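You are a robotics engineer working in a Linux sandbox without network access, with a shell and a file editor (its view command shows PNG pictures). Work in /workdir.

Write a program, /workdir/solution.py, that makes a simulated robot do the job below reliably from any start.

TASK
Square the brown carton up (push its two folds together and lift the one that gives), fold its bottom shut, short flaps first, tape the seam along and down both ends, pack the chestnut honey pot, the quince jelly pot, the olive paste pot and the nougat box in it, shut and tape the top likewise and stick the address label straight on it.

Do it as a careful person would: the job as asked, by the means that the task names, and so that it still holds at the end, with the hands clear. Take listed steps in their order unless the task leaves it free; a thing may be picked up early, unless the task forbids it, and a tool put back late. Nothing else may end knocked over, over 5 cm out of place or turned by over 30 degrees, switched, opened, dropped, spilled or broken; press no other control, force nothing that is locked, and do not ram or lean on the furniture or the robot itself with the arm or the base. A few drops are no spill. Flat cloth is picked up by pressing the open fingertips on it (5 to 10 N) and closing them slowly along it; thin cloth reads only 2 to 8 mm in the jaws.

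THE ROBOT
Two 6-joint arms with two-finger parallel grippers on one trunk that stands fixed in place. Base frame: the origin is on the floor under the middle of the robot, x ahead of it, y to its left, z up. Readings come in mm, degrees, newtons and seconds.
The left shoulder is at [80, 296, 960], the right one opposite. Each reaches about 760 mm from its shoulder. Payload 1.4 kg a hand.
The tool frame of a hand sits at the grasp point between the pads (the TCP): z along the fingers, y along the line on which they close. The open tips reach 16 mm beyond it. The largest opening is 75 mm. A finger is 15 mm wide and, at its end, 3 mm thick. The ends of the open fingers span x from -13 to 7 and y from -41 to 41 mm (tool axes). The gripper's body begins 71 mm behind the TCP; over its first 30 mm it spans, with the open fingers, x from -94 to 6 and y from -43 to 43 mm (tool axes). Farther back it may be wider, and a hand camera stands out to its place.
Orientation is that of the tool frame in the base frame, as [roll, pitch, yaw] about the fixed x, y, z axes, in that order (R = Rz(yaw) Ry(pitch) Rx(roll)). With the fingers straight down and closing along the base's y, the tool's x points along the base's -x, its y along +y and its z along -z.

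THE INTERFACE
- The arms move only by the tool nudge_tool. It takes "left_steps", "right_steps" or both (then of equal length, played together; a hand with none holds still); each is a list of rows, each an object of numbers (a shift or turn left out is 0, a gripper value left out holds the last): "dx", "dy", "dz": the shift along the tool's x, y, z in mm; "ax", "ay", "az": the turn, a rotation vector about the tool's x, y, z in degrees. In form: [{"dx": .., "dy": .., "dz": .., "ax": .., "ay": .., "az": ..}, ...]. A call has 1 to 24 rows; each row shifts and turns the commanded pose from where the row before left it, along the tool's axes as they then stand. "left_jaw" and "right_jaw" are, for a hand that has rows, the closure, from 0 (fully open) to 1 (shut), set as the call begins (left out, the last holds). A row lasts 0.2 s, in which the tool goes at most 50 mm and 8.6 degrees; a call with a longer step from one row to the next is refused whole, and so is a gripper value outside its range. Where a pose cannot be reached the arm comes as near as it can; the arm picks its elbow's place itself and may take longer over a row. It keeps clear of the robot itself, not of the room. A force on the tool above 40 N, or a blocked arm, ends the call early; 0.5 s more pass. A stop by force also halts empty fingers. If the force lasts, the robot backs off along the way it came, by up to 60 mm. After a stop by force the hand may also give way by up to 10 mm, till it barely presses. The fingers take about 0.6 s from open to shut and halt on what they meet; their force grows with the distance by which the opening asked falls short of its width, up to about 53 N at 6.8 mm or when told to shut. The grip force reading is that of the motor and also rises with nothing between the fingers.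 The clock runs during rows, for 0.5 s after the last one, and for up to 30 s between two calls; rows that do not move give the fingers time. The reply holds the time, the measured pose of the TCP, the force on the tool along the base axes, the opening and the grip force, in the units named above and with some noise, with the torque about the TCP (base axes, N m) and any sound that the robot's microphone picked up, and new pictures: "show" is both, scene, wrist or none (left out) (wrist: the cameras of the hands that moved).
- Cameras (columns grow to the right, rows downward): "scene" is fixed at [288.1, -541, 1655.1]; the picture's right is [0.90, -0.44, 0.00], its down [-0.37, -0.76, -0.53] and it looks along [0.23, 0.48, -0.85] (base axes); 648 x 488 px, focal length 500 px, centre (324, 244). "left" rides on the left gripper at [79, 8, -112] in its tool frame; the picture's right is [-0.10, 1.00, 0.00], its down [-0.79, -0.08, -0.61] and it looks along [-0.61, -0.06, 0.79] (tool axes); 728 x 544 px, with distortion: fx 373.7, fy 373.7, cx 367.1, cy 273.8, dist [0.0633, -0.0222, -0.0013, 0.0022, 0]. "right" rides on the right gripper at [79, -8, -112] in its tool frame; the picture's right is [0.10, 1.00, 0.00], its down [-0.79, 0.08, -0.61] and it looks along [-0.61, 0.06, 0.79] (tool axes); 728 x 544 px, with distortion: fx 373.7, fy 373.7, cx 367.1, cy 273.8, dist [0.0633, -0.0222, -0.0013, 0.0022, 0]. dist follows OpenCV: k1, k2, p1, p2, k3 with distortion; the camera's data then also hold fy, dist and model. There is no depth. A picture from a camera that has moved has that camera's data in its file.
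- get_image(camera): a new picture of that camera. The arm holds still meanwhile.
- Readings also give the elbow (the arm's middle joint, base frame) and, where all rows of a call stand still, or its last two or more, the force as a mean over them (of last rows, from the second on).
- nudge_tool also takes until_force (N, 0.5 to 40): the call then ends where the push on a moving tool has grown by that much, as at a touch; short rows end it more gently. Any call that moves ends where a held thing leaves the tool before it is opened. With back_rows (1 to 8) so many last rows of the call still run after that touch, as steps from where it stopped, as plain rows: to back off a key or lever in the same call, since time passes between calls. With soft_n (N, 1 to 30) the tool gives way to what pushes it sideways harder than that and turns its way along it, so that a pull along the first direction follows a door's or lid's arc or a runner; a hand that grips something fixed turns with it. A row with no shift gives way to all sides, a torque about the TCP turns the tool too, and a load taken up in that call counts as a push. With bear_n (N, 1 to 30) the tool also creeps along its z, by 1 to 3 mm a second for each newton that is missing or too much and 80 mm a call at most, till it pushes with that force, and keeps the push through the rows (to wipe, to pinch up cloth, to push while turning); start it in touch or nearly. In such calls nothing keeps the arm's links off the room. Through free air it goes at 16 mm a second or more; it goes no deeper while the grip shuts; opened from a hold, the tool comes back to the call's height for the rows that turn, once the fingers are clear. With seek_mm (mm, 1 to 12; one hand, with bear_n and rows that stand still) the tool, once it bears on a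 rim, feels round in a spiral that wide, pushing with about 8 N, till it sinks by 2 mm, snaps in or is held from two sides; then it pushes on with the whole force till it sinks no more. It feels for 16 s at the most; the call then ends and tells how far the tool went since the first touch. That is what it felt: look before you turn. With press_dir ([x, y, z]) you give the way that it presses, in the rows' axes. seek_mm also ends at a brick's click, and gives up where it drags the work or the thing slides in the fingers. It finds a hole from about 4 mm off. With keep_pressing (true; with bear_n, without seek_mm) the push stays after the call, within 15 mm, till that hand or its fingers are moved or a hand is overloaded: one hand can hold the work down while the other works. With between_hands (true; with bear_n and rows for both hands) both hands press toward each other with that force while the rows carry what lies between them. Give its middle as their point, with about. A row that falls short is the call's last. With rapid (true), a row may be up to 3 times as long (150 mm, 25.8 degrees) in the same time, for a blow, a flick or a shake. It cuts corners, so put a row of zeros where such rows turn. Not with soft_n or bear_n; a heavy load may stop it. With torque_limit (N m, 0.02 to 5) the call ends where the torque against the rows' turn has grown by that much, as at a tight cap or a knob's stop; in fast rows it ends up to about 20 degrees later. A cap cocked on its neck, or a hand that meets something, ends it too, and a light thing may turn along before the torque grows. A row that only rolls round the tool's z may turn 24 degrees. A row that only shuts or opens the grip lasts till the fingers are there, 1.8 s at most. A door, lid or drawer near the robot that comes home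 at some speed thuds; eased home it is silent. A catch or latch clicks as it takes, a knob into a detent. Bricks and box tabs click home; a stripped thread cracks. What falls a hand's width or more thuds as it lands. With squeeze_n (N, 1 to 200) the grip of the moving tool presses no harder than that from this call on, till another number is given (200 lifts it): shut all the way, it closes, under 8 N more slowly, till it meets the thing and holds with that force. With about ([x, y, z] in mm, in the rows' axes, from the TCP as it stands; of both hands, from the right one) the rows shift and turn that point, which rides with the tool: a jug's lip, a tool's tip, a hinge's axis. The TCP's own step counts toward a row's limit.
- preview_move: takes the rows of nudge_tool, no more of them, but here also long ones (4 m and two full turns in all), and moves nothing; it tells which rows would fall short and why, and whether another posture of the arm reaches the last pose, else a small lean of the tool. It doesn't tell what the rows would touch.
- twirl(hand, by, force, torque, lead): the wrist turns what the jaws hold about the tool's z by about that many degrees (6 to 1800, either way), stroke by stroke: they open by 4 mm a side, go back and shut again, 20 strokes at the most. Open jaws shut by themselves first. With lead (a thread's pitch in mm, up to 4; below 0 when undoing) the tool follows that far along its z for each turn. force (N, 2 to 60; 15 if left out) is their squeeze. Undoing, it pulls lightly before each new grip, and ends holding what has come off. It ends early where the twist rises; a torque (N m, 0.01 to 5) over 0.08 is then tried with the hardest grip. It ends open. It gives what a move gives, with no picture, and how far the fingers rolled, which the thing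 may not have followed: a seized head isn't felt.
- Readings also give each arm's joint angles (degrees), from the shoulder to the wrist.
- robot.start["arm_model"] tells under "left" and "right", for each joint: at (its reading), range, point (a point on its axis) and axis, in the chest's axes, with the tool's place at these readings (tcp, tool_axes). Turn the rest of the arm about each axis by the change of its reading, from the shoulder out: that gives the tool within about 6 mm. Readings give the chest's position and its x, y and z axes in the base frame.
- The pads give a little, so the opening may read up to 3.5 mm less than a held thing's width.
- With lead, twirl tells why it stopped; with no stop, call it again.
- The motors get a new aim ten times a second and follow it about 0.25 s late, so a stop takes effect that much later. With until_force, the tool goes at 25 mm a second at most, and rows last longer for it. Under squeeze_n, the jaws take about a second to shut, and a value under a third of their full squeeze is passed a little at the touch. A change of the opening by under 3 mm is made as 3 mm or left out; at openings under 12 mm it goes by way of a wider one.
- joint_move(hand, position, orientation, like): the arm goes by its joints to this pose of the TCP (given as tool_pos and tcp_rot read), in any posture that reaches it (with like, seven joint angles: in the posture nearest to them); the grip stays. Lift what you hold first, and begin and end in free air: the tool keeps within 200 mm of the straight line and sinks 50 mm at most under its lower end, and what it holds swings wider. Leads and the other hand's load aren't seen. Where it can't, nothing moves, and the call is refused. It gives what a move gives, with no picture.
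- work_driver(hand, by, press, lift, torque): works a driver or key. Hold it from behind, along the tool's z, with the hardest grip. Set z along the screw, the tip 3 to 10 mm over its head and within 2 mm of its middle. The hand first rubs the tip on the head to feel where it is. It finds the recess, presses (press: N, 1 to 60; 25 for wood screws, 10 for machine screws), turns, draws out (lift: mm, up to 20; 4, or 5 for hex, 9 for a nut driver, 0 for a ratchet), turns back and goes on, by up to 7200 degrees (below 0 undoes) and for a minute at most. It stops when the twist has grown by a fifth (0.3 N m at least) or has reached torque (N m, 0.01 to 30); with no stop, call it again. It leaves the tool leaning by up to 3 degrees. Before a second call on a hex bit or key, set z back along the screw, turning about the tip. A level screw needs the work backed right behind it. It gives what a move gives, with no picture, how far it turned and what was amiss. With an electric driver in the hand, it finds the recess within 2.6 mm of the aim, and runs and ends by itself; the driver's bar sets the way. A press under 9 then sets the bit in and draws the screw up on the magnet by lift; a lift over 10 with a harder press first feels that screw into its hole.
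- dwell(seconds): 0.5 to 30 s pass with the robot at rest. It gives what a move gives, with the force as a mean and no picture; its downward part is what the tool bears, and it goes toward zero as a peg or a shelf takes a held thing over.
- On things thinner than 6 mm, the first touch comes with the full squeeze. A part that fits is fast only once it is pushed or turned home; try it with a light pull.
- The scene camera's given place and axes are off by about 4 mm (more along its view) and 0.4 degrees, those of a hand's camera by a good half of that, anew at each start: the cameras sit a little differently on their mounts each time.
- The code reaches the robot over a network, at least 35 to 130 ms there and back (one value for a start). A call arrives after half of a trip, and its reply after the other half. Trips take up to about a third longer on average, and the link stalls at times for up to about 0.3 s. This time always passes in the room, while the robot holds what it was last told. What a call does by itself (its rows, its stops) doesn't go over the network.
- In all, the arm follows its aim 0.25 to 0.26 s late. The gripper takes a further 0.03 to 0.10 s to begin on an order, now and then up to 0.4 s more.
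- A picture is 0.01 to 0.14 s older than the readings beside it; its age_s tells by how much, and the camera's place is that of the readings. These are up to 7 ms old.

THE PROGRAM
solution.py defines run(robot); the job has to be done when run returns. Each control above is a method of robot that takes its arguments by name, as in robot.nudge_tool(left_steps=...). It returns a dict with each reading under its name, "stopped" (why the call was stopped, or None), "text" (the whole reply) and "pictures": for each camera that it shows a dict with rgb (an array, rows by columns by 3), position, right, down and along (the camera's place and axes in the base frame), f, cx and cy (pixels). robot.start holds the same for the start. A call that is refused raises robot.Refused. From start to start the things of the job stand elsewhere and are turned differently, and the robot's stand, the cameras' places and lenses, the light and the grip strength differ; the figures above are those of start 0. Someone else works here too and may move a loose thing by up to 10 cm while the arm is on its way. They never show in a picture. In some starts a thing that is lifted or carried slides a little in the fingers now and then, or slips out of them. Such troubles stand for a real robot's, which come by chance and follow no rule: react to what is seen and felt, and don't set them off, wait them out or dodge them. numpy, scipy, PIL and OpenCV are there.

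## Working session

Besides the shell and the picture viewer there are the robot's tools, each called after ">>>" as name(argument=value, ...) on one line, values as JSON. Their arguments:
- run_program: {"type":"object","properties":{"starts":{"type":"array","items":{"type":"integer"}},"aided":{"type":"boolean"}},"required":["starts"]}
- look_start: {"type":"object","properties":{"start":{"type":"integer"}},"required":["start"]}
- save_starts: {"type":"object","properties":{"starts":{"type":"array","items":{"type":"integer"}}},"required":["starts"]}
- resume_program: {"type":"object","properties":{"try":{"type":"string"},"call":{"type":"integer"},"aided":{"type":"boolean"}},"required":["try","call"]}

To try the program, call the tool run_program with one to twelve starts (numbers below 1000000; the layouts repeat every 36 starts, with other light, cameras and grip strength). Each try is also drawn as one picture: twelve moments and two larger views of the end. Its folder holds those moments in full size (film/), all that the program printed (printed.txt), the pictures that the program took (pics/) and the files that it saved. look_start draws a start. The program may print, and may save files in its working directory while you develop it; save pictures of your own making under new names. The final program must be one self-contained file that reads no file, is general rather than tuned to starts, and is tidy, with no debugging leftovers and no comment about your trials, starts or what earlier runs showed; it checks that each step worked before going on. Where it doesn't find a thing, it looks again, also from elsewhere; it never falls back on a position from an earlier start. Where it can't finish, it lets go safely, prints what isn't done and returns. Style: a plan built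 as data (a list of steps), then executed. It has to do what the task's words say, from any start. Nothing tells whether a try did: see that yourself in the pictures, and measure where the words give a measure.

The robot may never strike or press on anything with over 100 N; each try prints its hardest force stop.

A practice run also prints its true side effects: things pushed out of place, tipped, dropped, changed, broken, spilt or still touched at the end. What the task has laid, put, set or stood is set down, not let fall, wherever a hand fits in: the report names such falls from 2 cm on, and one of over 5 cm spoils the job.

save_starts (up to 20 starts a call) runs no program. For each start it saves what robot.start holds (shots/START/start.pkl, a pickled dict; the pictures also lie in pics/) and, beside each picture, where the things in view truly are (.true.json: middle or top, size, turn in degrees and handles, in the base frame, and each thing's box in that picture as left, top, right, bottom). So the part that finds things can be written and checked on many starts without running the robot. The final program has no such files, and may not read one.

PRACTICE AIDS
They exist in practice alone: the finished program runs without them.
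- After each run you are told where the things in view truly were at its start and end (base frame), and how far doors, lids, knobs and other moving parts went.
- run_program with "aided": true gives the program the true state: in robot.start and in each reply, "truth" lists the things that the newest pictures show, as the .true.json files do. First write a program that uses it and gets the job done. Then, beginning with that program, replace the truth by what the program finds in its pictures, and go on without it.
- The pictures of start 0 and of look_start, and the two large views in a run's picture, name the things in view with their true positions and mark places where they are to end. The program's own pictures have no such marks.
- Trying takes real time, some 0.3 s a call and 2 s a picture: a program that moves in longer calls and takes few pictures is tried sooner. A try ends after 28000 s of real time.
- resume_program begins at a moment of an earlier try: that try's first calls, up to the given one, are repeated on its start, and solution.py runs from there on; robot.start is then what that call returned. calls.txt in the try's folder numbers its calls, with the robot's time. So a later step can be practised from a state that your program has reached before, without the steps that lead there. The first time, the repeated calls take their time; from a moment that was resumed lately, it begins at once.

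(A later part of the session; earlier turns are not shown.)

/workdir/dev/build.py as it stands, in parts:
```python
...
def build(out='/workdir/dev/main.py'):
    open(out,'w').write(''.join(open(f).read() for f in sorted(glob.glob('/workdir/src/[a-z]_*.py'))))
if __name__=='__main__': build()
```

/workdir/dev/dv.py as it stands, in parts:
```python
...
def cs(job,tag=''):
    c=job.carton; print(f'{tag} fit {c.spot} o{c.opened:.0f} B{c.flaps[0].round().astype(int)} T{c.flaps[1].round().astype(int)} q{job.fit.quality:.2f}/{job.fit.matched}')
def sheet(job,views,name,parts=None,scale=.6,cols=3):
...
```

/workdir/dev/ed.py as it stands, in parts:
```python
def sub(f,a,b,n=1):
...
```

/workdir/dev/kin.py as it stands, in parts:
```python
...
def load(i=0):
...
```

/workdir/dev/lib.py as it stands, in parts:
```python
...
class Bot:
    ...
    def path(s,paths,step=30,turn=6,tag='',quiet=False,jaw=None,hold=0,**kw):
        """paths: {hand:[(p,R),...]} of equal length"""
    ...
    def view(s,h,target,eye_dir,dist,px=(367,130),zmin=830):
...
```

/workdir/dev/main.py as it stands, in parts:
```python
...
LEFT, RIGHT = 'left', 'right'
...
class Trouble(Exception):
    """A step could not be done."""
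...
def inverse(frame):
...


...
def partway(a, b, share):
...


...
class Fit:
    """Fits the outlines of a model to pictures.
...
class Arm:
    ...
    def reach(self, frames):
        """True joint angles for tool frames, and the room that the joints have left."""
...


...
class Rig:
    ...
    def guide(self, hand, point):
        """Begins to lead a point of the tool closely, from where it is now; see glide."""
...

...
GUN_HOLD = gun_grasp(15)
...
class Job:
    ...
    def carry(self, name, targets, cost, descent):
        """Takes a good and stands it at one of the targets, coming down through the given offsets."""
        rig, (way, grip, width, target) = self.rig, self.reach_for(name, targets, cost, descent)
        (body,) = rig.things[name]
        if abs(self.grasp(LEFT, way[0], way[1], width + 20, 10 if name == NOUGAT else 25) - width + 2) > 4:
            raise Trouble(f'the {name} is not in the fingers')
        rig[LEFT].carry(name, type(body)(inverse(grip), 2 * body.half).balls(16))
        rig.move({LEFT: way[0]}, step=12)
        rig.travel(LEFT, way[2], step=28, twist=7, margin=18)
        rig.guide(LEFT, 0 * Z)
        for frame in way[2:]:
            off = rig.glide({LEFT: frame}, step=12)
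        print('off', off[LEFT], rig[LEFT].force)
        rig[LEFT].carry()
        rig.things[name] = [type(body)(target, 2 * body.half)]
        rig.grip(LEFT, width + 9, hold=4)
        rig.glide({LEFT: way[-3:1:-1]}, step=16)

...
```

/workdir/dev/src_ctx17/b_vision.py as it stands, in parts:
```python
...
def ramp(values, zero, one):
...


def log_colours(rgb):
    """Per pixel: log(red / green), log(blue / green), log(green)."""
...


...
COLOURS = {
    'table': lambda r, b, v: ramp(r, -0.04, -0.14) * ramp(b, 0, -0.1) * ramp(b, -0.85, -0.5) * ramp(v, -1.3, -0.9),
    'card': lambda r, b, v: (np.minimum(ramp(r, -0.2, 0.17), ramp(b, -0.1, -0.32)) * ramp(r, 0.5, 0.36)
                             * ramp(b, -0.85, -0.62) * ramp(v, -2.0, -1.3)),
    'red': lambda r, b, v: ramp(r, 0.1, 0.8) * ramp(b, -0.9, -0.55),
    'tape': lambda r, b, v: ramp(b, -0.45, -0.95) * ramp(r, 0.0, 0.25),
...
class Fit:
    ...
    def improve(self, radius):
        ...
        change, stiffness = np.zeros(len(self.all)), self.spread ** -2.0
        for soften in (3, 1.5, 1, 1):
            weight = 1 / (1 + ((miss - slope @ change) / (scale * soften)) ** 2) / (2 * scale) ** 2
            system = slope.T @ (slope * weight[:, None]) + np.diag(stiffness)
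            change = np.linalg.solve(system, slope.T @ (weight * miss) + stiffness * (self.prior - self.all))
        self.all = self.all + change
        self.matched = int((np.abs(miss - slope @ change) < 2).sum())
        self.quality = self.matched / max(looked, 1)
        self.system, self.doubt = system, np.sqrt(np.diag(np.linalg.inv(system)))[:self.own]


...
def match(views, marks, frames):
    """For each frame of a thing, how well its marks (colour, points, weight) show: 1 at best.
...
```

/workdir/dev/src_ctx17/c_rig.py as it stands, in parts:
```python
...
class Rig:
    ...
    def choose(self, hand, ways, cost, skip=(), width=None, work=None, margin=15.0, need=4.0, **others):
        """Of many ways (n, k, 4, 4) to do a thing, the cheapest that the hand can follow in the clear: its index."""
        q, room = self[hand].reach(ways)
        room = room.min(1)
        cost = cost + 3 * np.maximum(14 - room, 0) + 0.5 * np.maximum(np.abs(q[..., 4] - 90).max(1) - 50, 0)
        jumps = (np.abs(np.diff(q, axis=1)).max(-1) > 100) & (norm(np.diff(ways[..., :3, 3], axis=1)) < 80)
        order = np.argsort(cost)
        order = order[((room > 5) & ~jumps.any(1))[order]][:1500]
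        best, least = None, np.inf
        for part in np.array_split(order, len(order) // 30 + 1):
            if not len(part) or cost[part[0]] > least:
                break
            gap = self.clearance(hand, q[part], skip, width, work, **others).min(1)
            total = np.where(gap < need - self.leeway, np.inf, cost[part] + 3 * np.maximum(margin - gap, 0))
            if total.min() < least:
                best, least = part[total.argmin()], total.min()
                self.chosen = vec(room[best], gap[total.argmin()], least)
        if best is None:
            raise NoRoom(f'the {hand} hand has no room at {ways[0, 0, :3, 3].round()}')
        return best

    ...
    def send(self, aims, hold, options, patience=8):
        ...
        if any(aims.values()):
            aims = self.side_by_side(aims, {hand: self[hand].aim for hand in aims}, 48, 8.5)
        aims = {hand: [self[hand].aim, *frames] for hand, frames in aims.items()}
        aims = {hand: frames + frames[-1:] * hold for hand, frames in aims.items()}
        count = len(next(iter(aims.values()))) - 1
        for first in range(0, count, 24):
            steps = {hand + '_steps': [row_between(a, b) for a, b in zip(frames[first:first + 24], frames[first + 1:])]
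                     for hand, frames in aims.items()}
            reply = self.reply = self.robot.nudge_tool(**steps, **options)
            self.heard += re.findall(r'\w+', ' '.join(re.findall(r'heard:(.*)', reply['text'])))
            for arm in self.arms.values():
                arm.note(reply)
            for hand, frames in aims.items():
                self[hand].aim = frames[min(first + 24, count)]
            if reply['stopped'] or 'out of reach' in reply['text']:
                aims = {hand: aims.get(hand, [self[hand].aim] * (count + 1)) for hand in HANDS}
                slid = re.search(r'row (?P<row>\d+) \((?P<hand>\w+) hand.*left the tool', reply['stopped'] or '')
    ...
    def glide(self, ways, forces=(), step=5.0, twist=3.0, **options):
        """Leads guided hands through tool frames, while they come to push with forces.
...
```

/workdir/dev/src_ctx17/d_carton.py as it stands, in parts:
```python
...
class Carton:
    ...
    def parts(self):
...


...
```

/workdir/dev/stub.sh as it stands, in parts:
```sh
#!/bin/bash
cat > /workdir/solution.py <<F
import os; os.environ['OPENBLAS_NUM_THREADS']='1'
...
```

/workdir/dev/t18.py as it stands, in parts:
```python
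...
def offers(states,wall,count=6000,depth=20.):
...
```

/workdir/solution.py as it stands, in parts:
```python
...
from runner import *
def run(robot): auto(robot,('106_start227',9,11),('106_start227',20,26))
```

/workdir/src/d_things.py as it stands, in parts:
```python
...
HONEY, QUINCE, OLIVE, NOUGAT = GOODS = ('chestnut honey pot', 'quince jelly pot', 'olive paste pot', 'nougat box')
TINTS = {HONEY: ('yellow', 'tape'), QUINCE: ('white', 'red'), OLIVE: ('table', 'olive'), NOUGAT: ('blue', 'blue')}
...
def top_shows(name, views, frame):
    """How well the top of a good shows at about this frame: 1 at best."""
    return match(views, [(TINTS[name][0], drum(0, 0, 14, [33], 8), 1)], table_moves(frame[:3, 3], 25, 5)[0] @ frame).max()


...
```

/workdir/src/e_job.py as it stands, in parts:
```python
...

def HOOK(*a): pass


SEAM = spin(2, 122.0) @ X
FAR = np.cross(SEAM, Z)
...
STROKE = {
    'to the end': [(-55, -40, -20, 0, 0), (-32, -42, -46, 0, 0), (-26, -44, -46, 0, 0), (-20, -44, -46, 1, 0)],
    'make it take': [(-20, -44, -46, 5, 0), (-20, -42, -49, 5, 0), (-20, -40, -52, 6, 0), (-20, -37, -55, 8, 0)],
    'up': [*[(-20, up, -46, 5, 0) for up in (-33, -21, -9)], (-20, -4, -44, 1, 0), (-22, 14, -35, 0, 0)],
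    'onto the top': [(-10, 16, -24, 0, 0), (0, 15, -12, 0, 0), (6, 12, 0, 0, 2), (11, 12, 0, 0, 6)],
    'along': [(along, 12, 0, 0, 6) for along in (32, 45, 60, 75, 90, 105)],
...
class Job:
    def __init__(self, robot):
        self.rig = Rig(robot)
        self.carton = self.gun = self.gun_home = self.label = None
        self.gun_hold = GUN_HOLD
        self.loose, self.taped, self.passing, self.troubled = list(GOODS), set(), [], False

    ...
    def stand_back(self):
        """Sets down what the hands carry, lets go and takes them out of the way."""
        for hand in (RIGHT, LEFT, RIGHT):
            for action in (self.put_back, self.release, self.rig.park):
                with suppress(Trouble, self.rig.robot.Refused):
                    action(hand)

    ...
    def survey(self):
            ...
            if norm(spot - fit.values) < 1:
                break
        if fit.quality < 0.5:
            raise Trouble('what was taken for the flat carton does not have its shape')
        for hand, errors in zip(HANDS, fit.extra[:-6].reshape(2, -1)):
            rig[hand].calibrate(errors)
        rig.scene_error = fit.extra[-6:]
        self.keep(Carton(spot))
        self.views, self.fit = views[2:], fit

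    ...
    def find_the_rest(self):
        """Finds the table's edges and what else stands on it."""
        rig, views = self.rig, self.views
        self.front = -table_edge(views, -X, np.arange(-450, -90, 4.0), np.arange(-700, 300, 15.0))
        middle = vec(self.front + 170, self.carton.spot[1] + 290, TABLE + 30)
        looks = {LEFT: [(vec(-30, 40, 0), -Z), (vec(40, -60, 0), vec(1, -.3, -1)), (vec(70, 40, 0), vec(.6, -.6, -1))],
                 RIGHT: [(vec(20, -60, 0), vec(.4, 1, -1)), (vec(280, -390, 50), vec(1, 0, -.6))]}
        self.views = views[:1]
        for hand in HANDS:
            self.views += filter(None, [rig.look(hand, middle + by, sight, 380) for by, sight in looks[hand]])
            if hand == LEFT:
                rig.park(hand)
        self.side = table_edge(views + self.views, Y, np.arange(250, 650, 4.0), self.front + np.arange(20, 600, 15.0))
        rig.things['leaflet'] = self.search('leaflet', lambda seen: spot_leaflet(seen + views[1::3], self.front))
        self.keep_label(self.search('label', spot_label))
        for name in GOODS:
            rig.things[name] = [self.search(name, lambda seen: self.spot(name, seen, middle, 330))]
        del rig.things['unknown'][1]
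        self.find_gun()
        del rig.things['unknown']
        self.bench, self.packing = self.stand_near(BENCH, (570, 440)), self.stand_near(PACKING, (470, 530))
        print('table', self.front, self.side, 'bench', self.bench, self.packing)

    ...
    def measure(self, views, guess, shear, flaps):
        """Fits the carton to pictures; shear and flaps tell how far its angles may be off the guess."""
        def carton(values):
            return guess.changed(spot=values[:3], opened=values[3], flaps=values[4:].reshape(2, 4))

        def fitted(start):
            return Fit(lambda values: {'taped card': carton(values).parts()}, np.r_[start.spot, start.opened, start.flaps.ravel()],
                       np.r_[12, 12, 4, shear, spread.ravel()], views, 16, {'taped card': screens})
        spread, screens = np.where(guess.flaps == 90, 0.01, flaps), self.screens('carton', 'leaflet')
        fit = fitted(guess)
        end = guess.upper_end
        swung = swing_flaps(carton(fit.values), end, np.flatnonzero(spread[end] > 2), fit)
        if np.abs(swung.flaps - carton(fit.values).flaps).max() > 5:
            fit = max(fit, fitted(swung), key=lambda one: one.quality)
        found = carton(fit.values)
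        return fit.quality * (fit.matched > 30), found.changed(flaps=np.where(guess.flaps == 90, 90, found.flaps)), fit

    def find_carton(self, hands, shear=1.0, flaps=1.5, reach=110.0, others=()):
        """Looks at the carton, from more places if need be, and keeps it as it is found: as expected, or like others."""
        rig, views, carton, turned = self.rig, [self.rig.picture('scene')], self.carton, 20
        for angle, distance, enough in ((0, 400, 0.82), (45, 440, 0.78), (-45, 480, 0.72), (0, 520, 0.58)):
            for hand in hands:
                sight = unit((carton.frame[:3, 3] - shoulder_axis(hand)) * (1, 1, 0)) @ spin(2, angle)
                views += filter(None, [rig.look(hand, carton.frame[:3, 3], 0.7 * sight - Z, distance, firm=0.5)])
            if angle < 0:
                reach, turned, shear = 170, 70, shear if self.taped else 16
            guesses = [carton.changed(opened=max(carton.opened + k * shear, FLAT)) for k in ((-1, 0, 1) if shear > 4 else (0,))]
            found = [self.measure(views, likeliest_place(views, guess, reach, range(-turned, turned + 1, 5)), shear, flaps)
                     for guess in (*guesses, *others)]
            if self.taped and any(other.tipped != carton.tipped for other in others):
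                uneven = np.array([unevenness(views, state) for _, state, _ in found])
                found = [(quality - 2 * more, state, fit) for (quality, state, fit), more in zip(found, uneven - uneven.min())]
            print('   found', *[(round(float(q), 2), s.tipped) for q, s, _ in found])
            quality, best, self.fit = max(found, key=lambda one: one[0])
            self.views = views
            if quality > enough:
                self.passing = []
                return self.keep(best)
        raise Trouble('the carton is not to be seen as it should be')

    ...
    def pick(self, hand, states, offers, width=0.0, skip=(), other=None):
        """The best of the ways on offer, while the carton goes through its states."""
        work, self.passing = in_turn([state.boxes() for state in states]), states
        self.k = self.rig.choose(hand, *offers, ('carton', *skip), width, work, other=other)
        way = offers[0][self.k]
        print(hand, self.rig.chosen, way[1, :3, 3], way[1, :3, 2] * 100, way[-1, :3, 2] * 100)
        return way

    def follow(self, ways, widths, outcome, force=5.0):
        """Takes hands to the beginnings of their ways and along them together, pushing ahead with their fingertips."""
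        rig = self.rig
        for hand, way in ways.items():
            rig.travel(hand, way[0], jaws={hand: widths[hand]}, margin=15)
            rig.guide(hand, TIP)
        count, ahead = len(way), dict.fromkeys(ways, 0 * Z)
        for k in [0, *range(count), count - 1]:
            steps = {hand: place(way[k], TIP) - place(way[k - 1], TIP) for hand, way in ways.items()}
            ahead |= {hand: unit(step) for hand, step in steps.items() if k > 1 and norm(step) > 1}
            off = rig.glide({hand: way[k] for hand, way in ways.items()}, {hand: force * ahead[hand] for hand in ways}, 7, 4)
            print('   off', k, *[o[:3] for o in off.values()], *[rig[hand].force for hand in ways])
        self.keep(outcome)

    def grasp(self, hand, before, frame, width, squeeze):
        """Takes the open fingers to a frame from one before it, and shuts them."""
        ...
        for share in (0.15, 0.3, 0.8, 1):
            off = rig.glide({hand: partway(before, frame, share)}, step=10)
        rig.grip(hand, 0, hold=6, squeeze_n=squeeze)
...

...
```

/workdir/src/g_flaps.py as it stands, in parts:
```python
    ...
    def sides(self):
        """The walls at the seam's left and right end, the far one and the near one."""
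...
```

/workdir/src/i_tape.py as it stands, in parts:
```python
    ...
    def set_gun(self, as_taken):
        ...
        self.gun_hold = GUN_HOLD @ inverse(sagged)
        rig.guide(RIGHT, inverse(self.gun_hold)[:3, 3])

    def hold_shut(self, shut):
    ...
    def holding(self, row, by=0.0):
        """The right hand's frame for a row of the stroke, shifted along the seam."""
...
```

View /workdir/v/m.png

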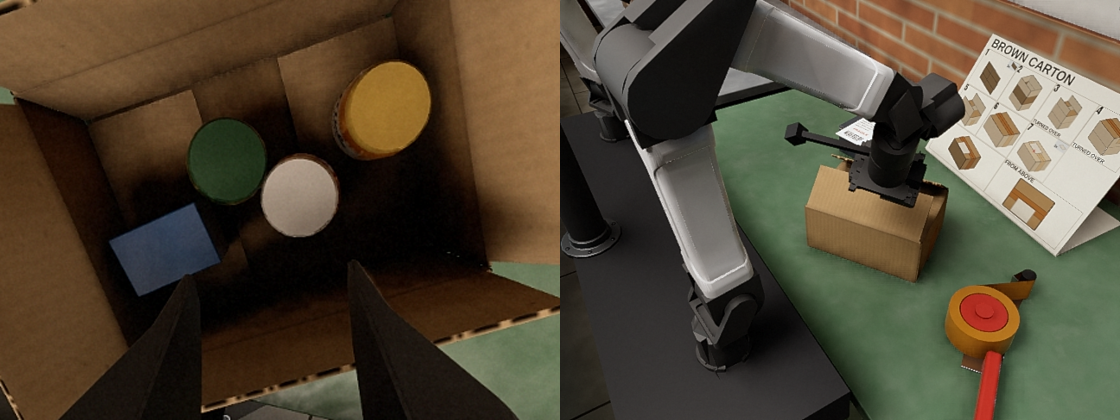

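```bash
cd /workdir; python - <<'F'
import sys; sys.path.insert(0,'dev')
from ed import *
sub('b_vision.py',"""    'blue':""","""    'shaded white': lambda r, b, v: ramp(np.hypot(r, b), 0.36, 0.22) * ramp(v, -0.8, -0.3),
    'blue':""")
sub('d_things.py','''    """How well the top of a good shows at about this frame: 1 at best."""
    return match(views, [(TINTS[name][0], drum''','''    """How well the top of a good shows at about this frame in the carton: 1 at best."""
    colour = 'shaded white' if name == QUINCE else TINTS[name][0]
    return match(views, [(colour, drum''')
F
python dev/build.py; cat > /tmp/t16.py <<'F'
exec(open('/tmp/fc.py').read().split("if __name__")[0])
job,n,tr=pickle.load(open('/workdir/runs/106_start227/ck_15.pkl','rb'))
rgb=cv2.imread('/workdir/runs/106_start227/pics/630_left.png')[:,:,::-1]
c=log_colours(rgb)-job.rig.casts[LEFT]; print(c[158,391],c[60,250],c[130,260],c[150,580])
L=COLOURS['shaded white'](*np.moveaxis(c,2,0)); print(L[158,391],(L[:300,200:560]>0.3).mean())
F
python /tmp/t16.py; sed -n 1,186p src/f_square.py
```

```text
[ 0.  -0.1  0.1] [ 0.2 -0.4 -0.4] [ 0.3 -0.6 -1.1] [ 0.2 -0.4 -0.2]
1.0 0.041694444444444444

    # ---- squaring up

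    def low_ways(self, carton, heading, tilts, swings, points, width, count=2500):
        """Ways for the rear finger's end through points in the flat carton's axes; and their cost.

        The hand points down and along a heading. Off the table the finger reaches a little past the points,
        and high above it the hand may come to point otherwise.
        """
        random, points = self.rig.random, np.array(points, float)
        share = np.maximum(points[:, 2] - 65, 0) / 85
        tilt = random.uniform(*tilts[::2], (count, 1)) + share * random.uniform(0, 30, (count, 1))
        swing = random.uniform(*swings, (count, 1)) + share * random.uniform(-25, 25, (count, 1))
        flip = random.choice([-1, 1], (count, 1, 1))
        rotation = axes(spin(2, swing) @ heading * sin(tilt)[..., None] - cos(tilt)[..., None] * Z, y=flip * heading)
        finger = vec(-1, 0, 15) - (3 + width / 2) * flip * Y - np.outer(np.clip(points[:, 2] / 2 - 6, 0, 8), Z)
        ways = by_tip(place(flat_pose(*carton.spot), points), rotation, finger)
        return ways, np.abs(tilt[:, 0] - tilts[1]) + 20 * np.abs(swing).max(1) / np.abs(swings).max()

    def hook_way(self, carton, skip, other=None):
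        """How one left finger gets under the edge of the upper layer's long flap and bends it up."""
        bending = [(-48.5 - FLAP * cos(angle), 2 + FLAP * sin(angle) + angle / 6) for angle in (0, 8, 20, 34, 48, 60)]
        points = [(x, -122, z) for x, z in [(-160, 40), (-141, 8), (-136, 0), *bending, (-142, 52)]]
        ways, cost = self.low_ways(carton, carton.ahead, (25, 38, 45), (-20, 20), points, HOOKING[LEFT])
        return ways[self.rig.choose(LEFT, ways[:, [0, 1, -2]], cost, ['carton', *skip], HOOKING[LEFT], [], other=other, apart=14)]

    def pin_way(self, carton, skip=()):
        """How the left fingertips get under that flap onto the lower layer."""
        points = [(x, -80, z) for x, z in [(-152, 35), (-142, 12), (-114, 10), (-113, 1)]]
        ways, cost = self.low_ways(carton, carton.ahead, (25, 35, 42), (-25, 25), points, 0)
        sweep = block((-111, 130), (-270, 180), (75, 190), flat_pose(*carton.spot))
        return ways[self.rig.choose(LEFT, ways[:, :-1], cost, ['carton', 'other', *skip], 0, [sweep])]

    def push_way(self, carton, pin, skip=()):
        """How one right finger gets under the right fold, takes it up and over, and lets it come back."""
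        def arc(angle, off=0):
            radius = WIDTH - min(angle, 90) / 12
            return -LENGTH / 2 - 1 - radius * cos(angle) - 5 * sin(angle) - off, radius * sin(angle)
        there = [(-295, 40), (-281, 8), (-275, 0), *map(arc, (0, 6, 16, 30, 45, 60, 75, 90, 108))]
        points = [(-92, y, z) for y, z in there + [arc(85), arc(65, 15), arc(60, 60)]]
        ways, cost = self.low_ways(carton, carton.left, (25, 45, 55), (-50, 35), points, HOOKING[RIGHT])
        return ways[self.rig.choose(RIGHT, ways[:, [0, 1, 7, 11, -1]], cost, ['carton', *skip], HOOKING[RIGHT], [],
                                    other=self.rig[LEFT].reach(pin[-1])[0], apart=18)]

    def lead_finger(self, hand, way, pushes):
        """Leads the tip of the lower finger along a way, with a push at each frame but the first. Tells what it missed."""
        rig, missed = self.rig, []
        rig.travel(hand, way[0], jaws={hand: HOOKING[hand]}, margin=15)
        rig.guide(hand, TIP - np.sign(way[0, 2, 1]) * (HOOKING[hand] / 2 + TIP_HALF[1]) * Y)
        for share in (0.2, 0.6):
            rig.glide({hand: partway(*way[:2], share)})
        for target, push in zip(way[1:], pushes):
            missed.append(rig.glide({hand: target}, {hand: push})[hand][:3])
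            HOOK(self, 'finger', hand, missed[-1])
        return np.array(missed)

    def slides(self):
        """The flat carton at moments on ways to where it has room to be squared up, the best way first."""
        carton, random, count = self.carton, self.rig.random, 3000
        middle, frame = carton.frame[:3, 3] * (1, 1, 0), flat_pose(*carton.spot)
        wish = vec(max(460, self.front + 135), -140, 0)
        shifts = wish - middle + random.normal(0, (25, 55, 0), (count, 3))
        turns = wrap(random.normal(-15, 9, count) - carton.spot[2])
        shifts[0], turns[0] = 0, 0
        shares, lead = np.linspace(0, 1, 7), random.choice([0.3, 1, 3], (count, 1))
        moves = pose(middle + shifts[:, None] * np.minimum(shares * np.maximum(lead, 1), 1)[..., None],
                     spin(2, turns[:, None] * np.minimum(shares / np.minimum(lead, 1), 1))) @ pose(-middle)

        def corners(x, y, some):
            return block(x, y, (0, 0), frame).corners()[::2] @ np.swapaxes(some[..., :3, :3], -1, -2) + some[..., None, :3, 3]
        tight = self.room_around(corners((-131, 131), (-274, 114), moves), (12, 0, 12, 12))
        ends = corners((-131, 131), (-300, 150), moves[:, -1])
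        pin, push, wrist = (moves[:, -1] @ frame @ (x, y, 0, 1) for x, y in ((-135, -80), (-92, -285), (-220, -122)))
        cost = (0.15 * norm(middle + shifts - wish) + 25 * (turns != 0)
                + 10 * (tight - tight[:, :1]).max(1) + self.room_around(ends, (0, 0, 15, 15))
                + 2 * np.maximum([self.front - pin[:, 0], 265 - push[:, 0], 215 - wrist[:, 0],
                                  norm(wrist[:, :2] - shoulder_axis(LEFT)[:2]) - 535], 0).sum(0))
        self.cost = np.sort(cost)[0]
        return [[carton.moved(move) for move in moves[k]] for k in np.argsort(cost)[np.arange(15) ** 2]]

    def plan_squaring(self):
        def tried(path):
            self.hook_way(path[-1], ['other', *GOODS])
            self.push_way(path[-1], self.pin_way(path[-1], GOODS), GOODS)
            self.upending(squared(path[-1]), ['other', *GOODS])
            self.passing = []
            return path
        return first_possible(tried, self.slides())

    def slide(self, path):
        """Both hands' fingertips draw the flat carton over the table."""
        rig, ways, other, count = self.rig, {}, None, 2000
        for hand, span in ((LEFT, (-45, 90)), (RIGHT, (-255, -160))):
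            rotation, lean = self.leaning(count)
            spots = rig.random.uniform((-40, span[0], 11), (40, span[1], 11), (count, 3))
            way = np.stack([touching(place(flat_pose(*state.spot), spots), Z, rotation) for state in path[:1] + path], 1)
            way[:, 0] = shifted(way[:, 0], 45 * Z)
            ways[hand] = self.pick(hand, path[:1] + path, (way, lean), 0, ['other'] * (other is None), other)
            other = rig[hand].reach(ways[hand])[0]
        for hand, way in ways.items():
            rig.travel(hand, way[0], jaws={hand: 0}, margin=15)
            rig.guide(hand, TIP)
        for k, force in [(1, 0), *((k, 7) for k in range(1, len(path) + 1)), (-1, 0)]:
            rig.glide({hand: way[k] for hand, way in ways.items()}, dict.fromkeys(HANDS, -force * Z), step=8)
        rig.glide({hand: shifted(way[-1], 50 * Z) for hand, way in ways.items()}, step=12)
        self.keep(path[-1])

    def find_flat_carton(self, hand):
        """Looks at the flat carton anew. Tells how far it lay from where it was thought to be."""
        rig, was = self.rig, self.carton
        views = [rig.picture('scene')]
        for sight in (-Z, vec(.5, 0, -1), vec(0, .5 * SIDE[hand], -1)):
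            views += filter(None, [rig.look(hand, place(was.frame, (-60 * SIDE[hand], 0, -40)), sight, 320)])
            for guess in (was.spot, spot_flat_carton(views)):
                if guess is not None:
                    if cos(guess[2] - was.spot[2]) < 0:
                        guess = half_turned(guess)
                    self.fit = Fit(flat_shape, guess, (15, 15, 5), views, 24, {'card': self.screens('carton', 'leaflet')})
                    if self.fit.quality > 0.6 and self.fit.matched > 40:
                        self.keep(was.changed(spot=self.fit.values, opened=FLAT))
                        return norm(self.carton.rim() - was.rim()).max()
        raise Trouble('the flat carton is not to be seen')

    def lay_out(self):
        """Takes the goods out of the way and draws the flat carton to where both hands can work on it."""
        for _ in range(4):
            path = self.plan_squaring()
            stays = norm(path[-1].spot - path[0].spot) < 1
            print('slide', path[0].spot, path[-1].spot, round(self.cost))
            self.make_room([state.rim() for state in path]
                           + [block((-200, 131), (-300, 140), (0, 0), flat_pose(*path[-1].spot)).corners()])
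            if self.find_flat_carton(LEFT) < 15:
                if stays:
                    return
                error = flat_pose(*self.carton.spot) @ inverse(flat_pose(*path[0].spot))
                self.rig.park(RIGHT)
                self.slide([state.moved(error) for state in path])
                if self.find_flat_carton(LEFT) < 20:
                    return

    def bare_lower_layer(self):
        """The left hand bends a flap of the upper layer up, while the right one keeps the carton from sliding."""
        rig, carton, count = self.rig, self.carton, 2000
        rig.park(RIGHT)
        rotation, lean = self.leaning(count)
        spots = place(flat_pose(*carton.spot), rig.random.uniform((0, -170, 11), (80, -90, 11), (count, 3)))
        holds = np.stack([touching(spots + height * Z, Z, rotation) for height in (45, 0, 0, 0)], 1)
        hooking = rig.joints(LEFT, self.hook_way(carton, ['other'])[[0, 0, 2, -2]])
        hold = holds[rig.choose(RIGHT, holds, lean, ['carton'], 0, [], 30, other=hooking, apart=0)][:2]
        print('hold', rig.chosen)
        way = self.hook_way(carton, [], rig.joints(RIGHT, hold[[0, 1, 1]]))
        print('hook', rig.chosen, way[1, :3, 2] * 100)
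        rig.travel(LEFT, way[0], jaws={LEFT: HOOKING[LEFT]}, margin=15)
        rig.travel(RIGHT, hold[0], jaws={RIGHT: 0}, margin=15)
        self.press(RIGHT, hold, 10)
        pushes = [ahead * carton.ahead + up * Z for ahead, up in ((0, 0), (0, -1), (4, 0), (5, 4), *[(3, 0)] * 4, (0, 0))]
        for _ in range(2):
            if (self.lead_finger(LEFT, way, pushes)[3:5] @ carton.ahead).mean() > -11:
                break
        self.keep(carton.folded(BOTTOM, {BACK: RAISED}))
        self.lift_off(RIGHT)
        rig.back_off(LEFT, 30)
        self.find_flat_carton(RIGHT)

    def square_up(self):
        """The left hand holds the lower layer fast while the right one pushes the folds together and lifts its own."""
        rig = self.rig
        if self.carton.opened > 35:
            return
        if self.find_flat_carton(LEFT) > 15 or self.troubled:
            self.lay_out()
        if self.carton.flaps[BOTTOM, BACK] > RAISED / 2:
            self.bare_lower_layer()
        rig.park(RIGHT)
        pin, way = first_possible(lambda _: (pin := self.pin_way(self.carton), self.push_way(self.carton, pin)), range(4))
        rig.travel(LEFT, pin[0], jaws={LEFT: 0}, margin=10, hold=3)
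        self.press(LEFT, pin[1:], 12)
        HOOK(self, 'pinned')
        left, self.passing = self.carton.left, [self.carton.changed(opened=angle) for angle in range(10, 70, 7)]
        self.lead_finger(RIGHT, way, [ahead * left + up * Z for ahead, up in (
            (0, -0.1), (0, -1), (6, 0), (8, 3), (8, 2), (8, 2), (8, 1), (6, 0), (4, 0), (4, 0), (4, 0))])
        HOOK(self, 'raised')
        self.keep(squared(self.carton))
        rig.robot.dwell(seconds=4)
        rig.glide({RIGHT: way[-3:]}, step=10)
        for target in pin[::-1]:
```

```bash
cd /workdir; sed -n 1,166p src/g_flaps.py; sed -n 1,30p src/a_geom.py
```

```text
    # ---- the flaps

    def sides(self):
        """The walls at the seam's left and right end, the far one and the near one."""
        left = self.carton.wall_toward(SEAM)
        far = self.carton.wall_toward(np.cross(self.carton.outward(left), Z), (FRONT, BACK))
        return left, (left + 2) % 4, far, (far + 2) % 4

    def folding(self, end, *stages, start=None):
        """The carton at moments on its way through stages of flap angles; the first moment comes twice."""
        states = [start or self.carton] * 2
        for goals in stages:
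            start = states[-1].flaps[end]
            count = int(max(abs(goal - start[wall]) for wall, goal in goals.items()) / 14) + 1
            states += [states[-1].folded(end, {wall: start[wall] + k / count * (goal - start[wall])
                                               for wall, goal in goals.items()}) for k in range(1, count + 1)]
        return states

    def pinches(self, states, end, wall, corner=None, count=4000):
        """Ways for a hand to pinch a flap and go with it, beginning clear of it; and their cost.

        It is taken at its free edge, or at the corner that lies toward a direction.
        """
        random, flaps = self.rig.random, [state.flap(end, wall) for state in states]
        along, slant = random.uniform(-1, 1, count) * (flaps[0].half[0] - 20), random.uniform(-62, 62, count)
        depth, cost = np.full(count, 20.0), 0.1 * np.abs(slant)
        if corner is not None:
            sign, depth = np.sign(flaps[0].frame[:3, 0] @ corner), random.uniform(16, 30, count)
            along, slant = sign * (flaps[0].half[0] - random.uniform(14, 24, count)), sign * (65 + slant / 3)
        rotation = spin(1, slant) @ DOWN @ spin(2, random.choice([0, 180], count))
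        grips = pose(np.outer(along, X) + np.outer(FLAP / 2 - depth, Z), rotation)
        ways = np.array([flap.frame for flap in flaps]) @ grips[:, None]
        ways[:, 0] = ways[:, 0] @ pose(-52 * Z)
        return ways, cost

    def pinch(self, hand, way):
        if not 1.7 < self.grasp(hand, way[0], way[1], 32, 30) < 6:
            raise Trouble('the flap is not in the fingers')

    def pushes(self, states, end, wall, outs, sideways, toward, width=0.0, count=4000):
        """Ways for a fingertip to follow a flap, beginning clear of it; and their cost.

        The tip slips from outs[0] to outs[1] from the hinge, at a place in the range sideways, counted from
        the flap's middle toward a direction. Of open fingers, the outer one pushes and both end level.
        """
        random, outward = self.rig.random, states[0].outward(wall)
        side = np.cross(Z, outward) * np.sign(np.cross(Z, outward) @ toward)
        angles = np.array([state.flaps[end, wall] for state in states])
        share = (angles - angles[0]) / (angles[-1] - angles[0])
        points, normals = map(np.array, zip(*[state.on_flap(end, wall, out) for state, out
                                              in zip(states, outs[0] + share * (outs[1] - outs[0]))]))
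        points[0] += 12 * normals[0] + 30 * Z
        points[1:] += 6 * normals[1:] * (share[1:, None] == 0)
        points = points + random.uniform(*sideways, (count, 1, 1)) * side
        first = random.uniform(-15, 55, count)
        last = np.zeros(count) if width else random.uniform(-25, 55, count)
        lean = (first[:, None] + np.outer(last - first, share))[..., None]
        slant = random.uniform(-50, 50, (count, 1, 1)) + random.uniform(-25, 25, (count, 1, 1)) * (1 - share[:, None])
        pointing = -(outward * sin(lean) + Z * cos(lean)) * cos(slant) + side * sin(slant)
        if width:
            flip = random.choice([-1, 1], (count, 1, 1))
            rotation = axes(pointing, y=outward * flip)
            points = points - rotation[..., 1] * flip * (width / 2 + TIP_HALF[1])
        else:
            rotation = axes(pointing, random.normal(0, 1, (count, 1, 3)) * (1, 1, 0))
        return touching(points, normals, rotation), 0.2 * np.abs(first - 25) + 0.1 * np.abs(slant[:, -1, 0])

    def bend(self, states, end, walls, corner=None):
        """Each hand pinches the flap of its wall and takes it through the carton's states; they keep hold."""
        rig, ways, other = self.rig, {}, None
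        for hand, wall in walls.items():
            skip = ['other'] * (other is None and len(walls) > 1)
            ways[hand] = self.pick(hand, states, self.pinches(states, end, wall, corner), 16, skip, other)
            other = rig[hand].reach(ways[hand])[0]
        for hand, way in ways.items():
            self.pinch(hand, way)
        rig.move({hand: way[2:-1] for hand, way in ways.items()}, step=7, twist=3.5, hold=15)
        rig.settle({hand: way[-2] for hand, way in ways.items()})
        print('   bent', *[change_between(rig[hand].tool, way[-2]) for hand, way in ways.items()], *[rig[hand].force for hand in ways])
        rig.move({hand: way[-1] for hand, way in ways.items()}, step=7, twist=3.5)
        self.keep(states[-1])

    def lean_flap(self, end, wall):
        """The right hand leans a short flap in and keeps hold; it pulls the carton square and into place meanwhile."""
        carton = self.carton
        square = carton.opened_to(135 - carton.opened / 2, (wall + 2) % 4)
        states = [carton, carton, square] + [square.folded(end, {wall: angle})
                                             for angle in np.linspace(carton.flaps[end, wall], 52, 6)[1:]]
        there = states[-1].changed(opened=90).placed(self.bench, self.sides()[0], SEAM)
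        self.bend(states + [there, there.folded(end, {wall: 30})], end, {RIGHT: wall})

    def span_flaps(self, end, carton, skip=()):
        """How the right hand's open fingers push the right short flap down and come to rest on both."""
        _, right, far, _ = self.sides()
        states = self.folding(end, {right: 97}, start=carton)
        with self.rig.keeping_free([carton.folded(end, {far: angle}).flap(end, far) for angle in (20, 40, 60, 80)]):
            return states, self.pick(RIGHT, states, self.pushes(states, end, right, (70, 72), (15, 55), -FAR, 75), 75, skip)

    def lean_left_flap(self, end):
        left = self.sides()[0]
        if self.carton.flaps[end, left] < 18:
            self.spread_long_flaps(end, -2 if self.troubled else 2.5)
            self.lean_flap(end, left)
            self.let_go(RIGHT)
            self.find_carton([RIGHT], shear=4, flaps=3)
        if self.carton.flaps[end, left] < 18:
            raise Trouble('the short flap does not go in')

    def spread_long_flaps(self, end, most):
        """Bends the long flaps out if they lean in by more than an angle, so that the short ones pass between them."""
        for wall in self.sides()[2:]:
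            if self.carton.flaps[end, wall] > most:
                states = self.folding(end, {wall: -20}, {wall: -8})
                self.let_go(first_possible(lambda hand: self.bend(states, end, {hand: wall}) or hand, (RIGHT, LEFT)))
                self.clear_hands()

    def fold_short_flaps(self, end):
        """Folds both short flaps down and leans the far long one over them, which keeps them there."""
        rig, (left, right, far, near) = self.rig, self.sides()
        if self.carton.flaps[end, far] > 22:
            return self.keep(self.carton.folded(end, {left: 86, right: 86}))
        if self.carton.flaps[end, right] < 18:
            self.lean_flap(end, right)
            self.find_carton([LEFT], shear=3, flaps=3, reach=30)
        else:
            self.bring_to(self.bench)
            self.keep(self.carton.folded(end, {left: 25, right: 25}))
        HOOK(self, 'locked')
        states = self.folding(end, {left: 99})
        later = rig.joints(RIGHT, self.span_flaps(end, states[-1], ['other'])[1])
        with rig.keeping_free([Balls(*rig[RIGHT].balls(later[[0, 2, 4, -1]], 75))]):
            way = self.pick(LEFT, states, self.pushes(states, end, left, (33, 37), (-55, 55), FAR))
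        self.follow({LEFT: way}, {LEFT: 0}, states[-1], 0)
        self.release(RIGHT)
        self.find_carton([RIGHT], shear=2, flaps=4, reach=30)
        HOOK(self, 'shortL')
        states, way = self.span_flaps(end, self.carton)
        self.follow({RIGHT: way}, {RIGHT: 75}, states[-1])
        rig.back_off(LEFT, 40)
        self.keep(self.carton.folded(end, {left: 95}))
        HOOK(self, 'shorts')
        try:
            self.find_carton([LEFT], shear=2, flaps=2, reach=40)
            self.lean_long_flap(end, far)
        finally:
            rig.move({RIGHT: way[-2::-1]}, step=14)
        self.keep(self.carton.folded(end, {left: 86, right: 86}))
        rig.park(RIGHT)
        self.let_go(LEFT)
        self.find_carton([LEFT], shear=2, flaps=4)
        if self.carton.flaps[end, far] < 22:
            raise Trouble('the long flap does not stay over the short ones')

    def fold_long_flaps(self, end):
        far, near = self.sides()[2:]
        self.bring_to(self.bench)
        if end == BOTTOM and self.carton.flaps[end, near] < 22:
            self.lean_long_flap(end, near)
            self.let_go(LEFT)
            self.find_carton([LEFT], shear=2, flaps=4)
        HOOK(self, 'long')
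        self.crease(end)
        if self.carton.flaps[end, [far, near]].min() < 38:
            raise Trouble('the long flaps spring back too far')

"""Square up, shut, tape, pack and label a carton with two arms. Lengths in mm, angles in degrees."""
import re
from contextlib import contextmanager, suppress
from itertools import product

import cv2
import numpy as np
from scipy.ndimage import map_coordinates
from scipy.optimize import least_squares
from scipy.spatial.transform import Rotation

LEFT, RIGHT = 'left', 'right'
HANDS = (LEFT, RIGHT)
SIDE = {LEFT: -1.0, RIGHT: 1.0}
X, Y, Z = np.eye(3)
DOWN = np.diag([-1.0, 1.0, -1.0])
TABLE = 720.0


class Trouble(Exception):
    """A step could not be done."""


class NoRoom(Trouble):
    """No way was found to do a thing; nothing has moved yet."""


class Stopped(Trouble):
    """The robot ended a move early."""
```

```bash
cd /workdir; python - <<'F'
import sys; sys.path.insert(0,'dev')
from ed import *
sub('b_vision.py',"        self.system, self.doubt = system, np.sqrt(np.diag(np.linalg.inv(system)))[:self.own]\n","")
sub('c_rig.py',"reply = self.reply = ","reply = ")
sub('c_rig.py',"gap[total.argmin()], least)\n","gap[total.argmin()], least)  # dev\n")
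sub('e_job.py',"self.views, self.fit = views[2:], fit","self.views = views[2:]")
sub('e_job.py',"del rig.things['unknown'][1]\n","del rig.things['unknown'][1:]\n")
sub('e_job.py',"90, found.flaps)), fit\n","90, found.flaps))\n")
sub('e_job.py',"found = [(quality - 2 * more, state, fit) for (quality, state, fit), more","found = [(quality - 2 * more, state) for (quality, state), more")
sub('e_job.py',"for _, state, _ in found]","for _, state in found]")
sub('e_job.py',"for q, s, _ in found]","for q, s in found]")
sub('e_job.py',"quality, best, self.fit = max","quality, best = max")
sub('e_job.py',"            self.views = views\n","            self.views = views  # dev\n")
sub('e_job.py','''        self.k = self.rig.choose(hand, *offers, ('carton', *skip), width, work, other=other)
        way = offers[0][self.k]
''','''        way = offers[0][self.rig.choose(hand, *offers, ('carton', *skip), width, work, other=other)]
''')
sub('e_job.py',"""        self.gun_hold = GUN_HOLD
""","""        self.front = self.side = self.bench = self.packing = None
        self.gun_hold, self.views = GUN_HOLD, []
""")
sub('e_job.py',"with suppress(Trouble, self.rig.robot.Refused):","with suppress(Exception):")
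sub('e_job.py','"""Fits the carton to pictures; shear and flaps tell how far its angles may be off the guess."""','"""How well the carton fits these pictures, and how it stands; its angles may be off the guess by shear and flaps."""')
sub('f_square.py',"self.cost = np.sort(cost)[0]\n","self.cost = np.sort(cost)[0]  # dev\n")
s=open('src/f_square.py').read().replace('self.fit','fit'); open('src/f_square.py','w').write(s)
sub('dev/dv.py'," q{job.fit.quality:.2f}/{job.fit.matched}","")
F
cat > dev/final.py <<'F'
"""writes the self-contained program"""
import glob,re,ast,sys
s=''.join(open(f).read() for f in sorted(glob.glob('/workdir/src/[a-z]_*.py')))
head,tail=s.split('\ndef run(robot):')
head=head.replace('def HOOK(*a): pass\n\n\n','')
head='\n'.join(l for l in head.split('\n') if not re.match(r'\s*(print|HOOK)\(',l) and not l.endswith('# dev'))
for a,b in [
 ("        way = offers[0][self.rig.choose(hand, *offers, ('carton', *skip), width, work, other=other)]\n        return way\n","        return offers[0][self.rig.choose(hand, *offers, ('carton', *skip), width, work, other=other)]\n"),
 ("off = rig.glide({hand: way[k] for hand, way in ways.items()}, {hand: force","rig.glide({hand: way[k] for hand, way in ways.items()}, {hand: force"),
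 ("off = rig.glide({hand: partway(","rig.glide({hand: partway("),
 ("off = rig.glide({LEFT: frame}, step=12)","rig.glide({LEFT: frame}, step=12)"),
 ]:
    assert head.count(a)==1,a
    head=head.replace(a,b)
s=head+'\ndef run(robot):'+tail
tree=ast.parse(s)
words=re.findall(r'\w+',s)
for n in ast.walk(tree):
    if isinstance(n,(ast.FunctionDef,ast.ClassDef)) and words.count(n.name)<2 and n.name!='run' and not n.name.startswith('__'): print('unused def',n.name)
    if isinstance(n,(ast.Import,ast.ImportFrom)):
        for a in n.names:
            if words.count(a.asname or a.name)<2: print('unused import',a.name)
    if isinstance(n,ast.Attribute) and isinstance(n.ctx,ast.Store) and not any(isinstance(m,ast.Attribute) and m.attr==n.attr and isinstance(m.ctx,ast.Load) for m in ast.walk(tree)): print('unused attr',n.attr)
    if isinstance(n,ast.FunctionDef):
        st={m.id for m in ast.walk(n) if isinstance(m,ast.Name) and isinstance(m.ctx,ast.Store)}|{a.arg for a in n.args.args}
        ld={m.id for m in ast.walk(n) if isinstance(m,ast.Name) and isinstance(m.ctx,ast.Load)}
        if st-ld-{'_','self'}: print('unused local',n.name,st-ld-{'_','self'})
for n in tree.body:
    if isinstance(n,ast.Assign):
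        for m in ast.walk(n):
            if isinstance(m,ast.Name) and isinstance(m.ctx,ast.Store) and words.count(m.id)<2: print('unused const',m.id)
print(len(s.split('\n')),'lines; longest',max(map(len,s.split('\n'))),'; over 130:',sum(len(l)>130 for l in s.split('\n')))
open(sys.argv[1] if len(sys.argv)>1 else '/workdir/solution.py','w').write(s)
F
python dev/build.py; python dev/final.py; python -c "
import solution"; grep -n "print\|HOOK(" solution.py
```

```text
unused import least_squares
unused local fold_short_flaps {'near'}
unused attr lift
unused const EDGES
2598 lines; longest 131 ; over 130: 2
2595:            print(f'Stopped: {trouble}. Not done:', '; '.join(name for name, *_ in PLAN[index:]))
2597:    print('The carton is packed, taped and labelled.')
```

```bash
cd /workdir; grep -n "EDGES\|product" src/*.py; awk 'length>130{print FILENAME": "FNR}' solution.py; sed -n 30,319p src/a_geom.py | grep -n "#\|\"\"\"" | cut -c1-170
```

```text
src/a_geom.py:4:from itertools import product
src/a_geom.py:141:EDGES = np.array([(i, j) for i in range(8) for j in range(i) if i ^ j in (1, 2, 4)])
src/d_carton.py:149:    for view, wall in product(views, (FRONT, BACK)):
solution.py: 1106
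solution.py: 1538
3:# ---------------------------------------------------------------- geometry
42:    """Rotation(s) about the x, y or z axis (0, 1, 2)."""
53:    """The rotation with this z axis, and its x (or y) axis as near as can be to the given one."""
71:    """Points of a frame in the coordinates that the frame is given in."""
92:    """A frame shifted by change[:3] and turned on the spot by change[3:]."""
105:    """Poses along the straight way from a (left out) to b."""
116:    """A block, given by the frame at its middle and its size."""
128:        """Balls (x, y, z, radius) on a grid that fills the block."""
148:    """How far two sets of points (..., n, 3) lie apart as seen from above; below 0 where they overlap."""
153:    """A cylinder about its own z axis."""
163:    """Room that is kept free for an arm."""
174:    """Blocks that have a frame for each moment, from a list of blocks for each moment."""
179:    """The block that spans these ranges in a frame."""
184:# ---------------------------------------------------------------- the arms
199:    """Tool frame, and the places along the arm from the shoulder to the wrist's motor."""
218:    """Joint angles for tool frame(s), and the least room in degrees that a joint has left."""
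240:    """How far play and give let the links hang below what the motors read."""
250:    """How a point that rides on the tool shifts, and how the tool turns, for a degree of each joint."""
256:    """The tool frame that has the fingertips, or another of its points, at this place."""
261:    """The tool frame whose fingertips just touch a face at this point; the normal points out of the face."""
267:    """Balls (x, y, z, radius) in the tool frame that cover the fingers."""
284:    """Middles (..., n, 3) and radii of balls over the upper arm, the lower arm and what rides on the tool."""
```

```bash
cd /workdir; sed -n '1106p;1538p' solution.py; python - <<'F'
import sys,re; sys.path.insert(0,'dev')
from ed import *
sub('a_geom.py',"from scipy.optimize import least_squares\n","")
sub('a_geom.py',"EDGES = np.array([(i, j) for i in range(8) for j in range(i) if i ^ j in (1, 2, 4)])\n","")
sub('g_flaps.py',"rig, (left, right, far, near) = self.rig, self.sides()\n        if self.carton.flaps[end, far] > 22","rig, (left, right, far, _) = self.rig, self.sides()\n        if self.carton.flaps[end, far] > 22")
F
python dev/build.py; python dev/final.py; (cd dev; OMP_NUM_THREADS=1 OPENBLAS_NUM_THREADS=1 timeout 300 python sim.py 12 15 2>&1 | tail -5 | cut -c1-200); cat > dev/mem.sh <<'F'
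#!/bin/bash
for i in $(seq 1 ${1:-700}); do echo "$(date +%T) $(free -m | awk '/Mem/{print $3}') $(ps -eo rss,cmd | grep -i python | grep -v grep | awk '{n++; if($1>m)m=$1} END{print n, int(m/1024)}')"; sleep 4; done > /tmp/mem.txt
F
chmod +x dev/mem.sh; (setsid nohup dev/mem.sh >/dev/null 2>&1 &)
```

```text
             * (norm(view.frame[:3, 3] - carton.frame[:3, 3]) / view.focal[0]) ** 2 for view, hidden in zip(fit.views, fit.hidden)]
            return Fit(lambda values: {'taped card': carton(values).parts()}, np.r_[start.spot, start.opened, start.flaps.ravel()],
unused attr lift
2596 lines; longest 131 ; over 130: 2
12 ok [739c 5152r 100p 38s aside3 b[ 420 -120] p[380 -55]]
15 ok |9:right hand does not reach [ 639. -360. 971.] [738c 5264r 103p 39s aside2 b[ 420 -120] p[380 -55]]
```

```bash
cd /workdir; sed -n '1098,1110p' solution.py; python - <<'F'
import sys,re; sys.path.insert(0,'dev')
from ed import *
sub('i_tape.py','''        rig.guide(RIGHT, inverse(self.gun_hold)[:3, 3])
''','''        if min(rig[RIGHT].reach(self.holding(row))[1] for rows in STROKE.values() for row in rows) < 0:
            raise Trouble('the gun is held so that the hand does not reach through the stroke')
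        rig.guide(RIGHT, inverse(self.gun_hold)[:3, 3])
''')
sub('e_job.py','''            return Fit(lambda values: {'taped card': carton(values).parts()}, np.r_[start.spot, start.opened, start.flaps.ravel()],
                       np.r_[12, 12, 4, shear, spread.ravel()], views, 16, {'taped card': screens})''','''            return Fit(lambda values: {'taped card': carton(values).parts()},
                       np.r_[start.spot, start.opened, start.flaps.ravel()],
                       np.r_[12, 12, 4, shear, spread.ravel()], views, 16, {'taped card': screens})''')
sub('d_carton.py',"/ view.focal[0]) ** 2 for view, hidden in","/ view.focal[0]) ** 2\n             for view, hidden in")
F
python dev/build.py; python dev/final.py; (cd dev; OMP_NUM_THREADS=1 OPENBLAS_NUM_THREADS=1 UNTIL=10 timeout 300 python sim.py 15 2>&1 | tail -5 | cut -c1-200)
```

```text
    return best[1]


def swing_flaps(carton, end, walls, fit):
    """The carton with these flaps swung to where it covers the most card and the least else in a fit's pictures."""
    gains = [(view.like('taped card') - view.like('table') - view.like('white')) * (hidden['taped card'] == 0)
             * (norm(view.frame[:3, 3] - carton.frame[:3, 3]) / view.focal[0]) ** 2 for view, hidden in zip(fit.views, fit.hidden)]
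    frames = [fit.frame(index) for index in range(len(gains))]
    for wall in walls:
        index, was = 4 + 4 * end + wall, carton.flaps[end, wall]
        angles = np.r_[was, np.arange(-42, 90, 6)]
        score, parts = -25 * np.abs(angles - was), carton.parts()
        flaps = [carton.folded(end, {wall: angle}).parts()[index] for angle in angles]
unused attr lift
2600 lines; longest 130 ; over 130: 0
   down -2 -1.9998612139345369 [0 0 0]
   found (1.0, 90)
tape seen left 1.0
tape seen right 1.0
15 ok [353c 2619r 56p 17s aside0 b[ 420 -120] p[380 -55]]
```

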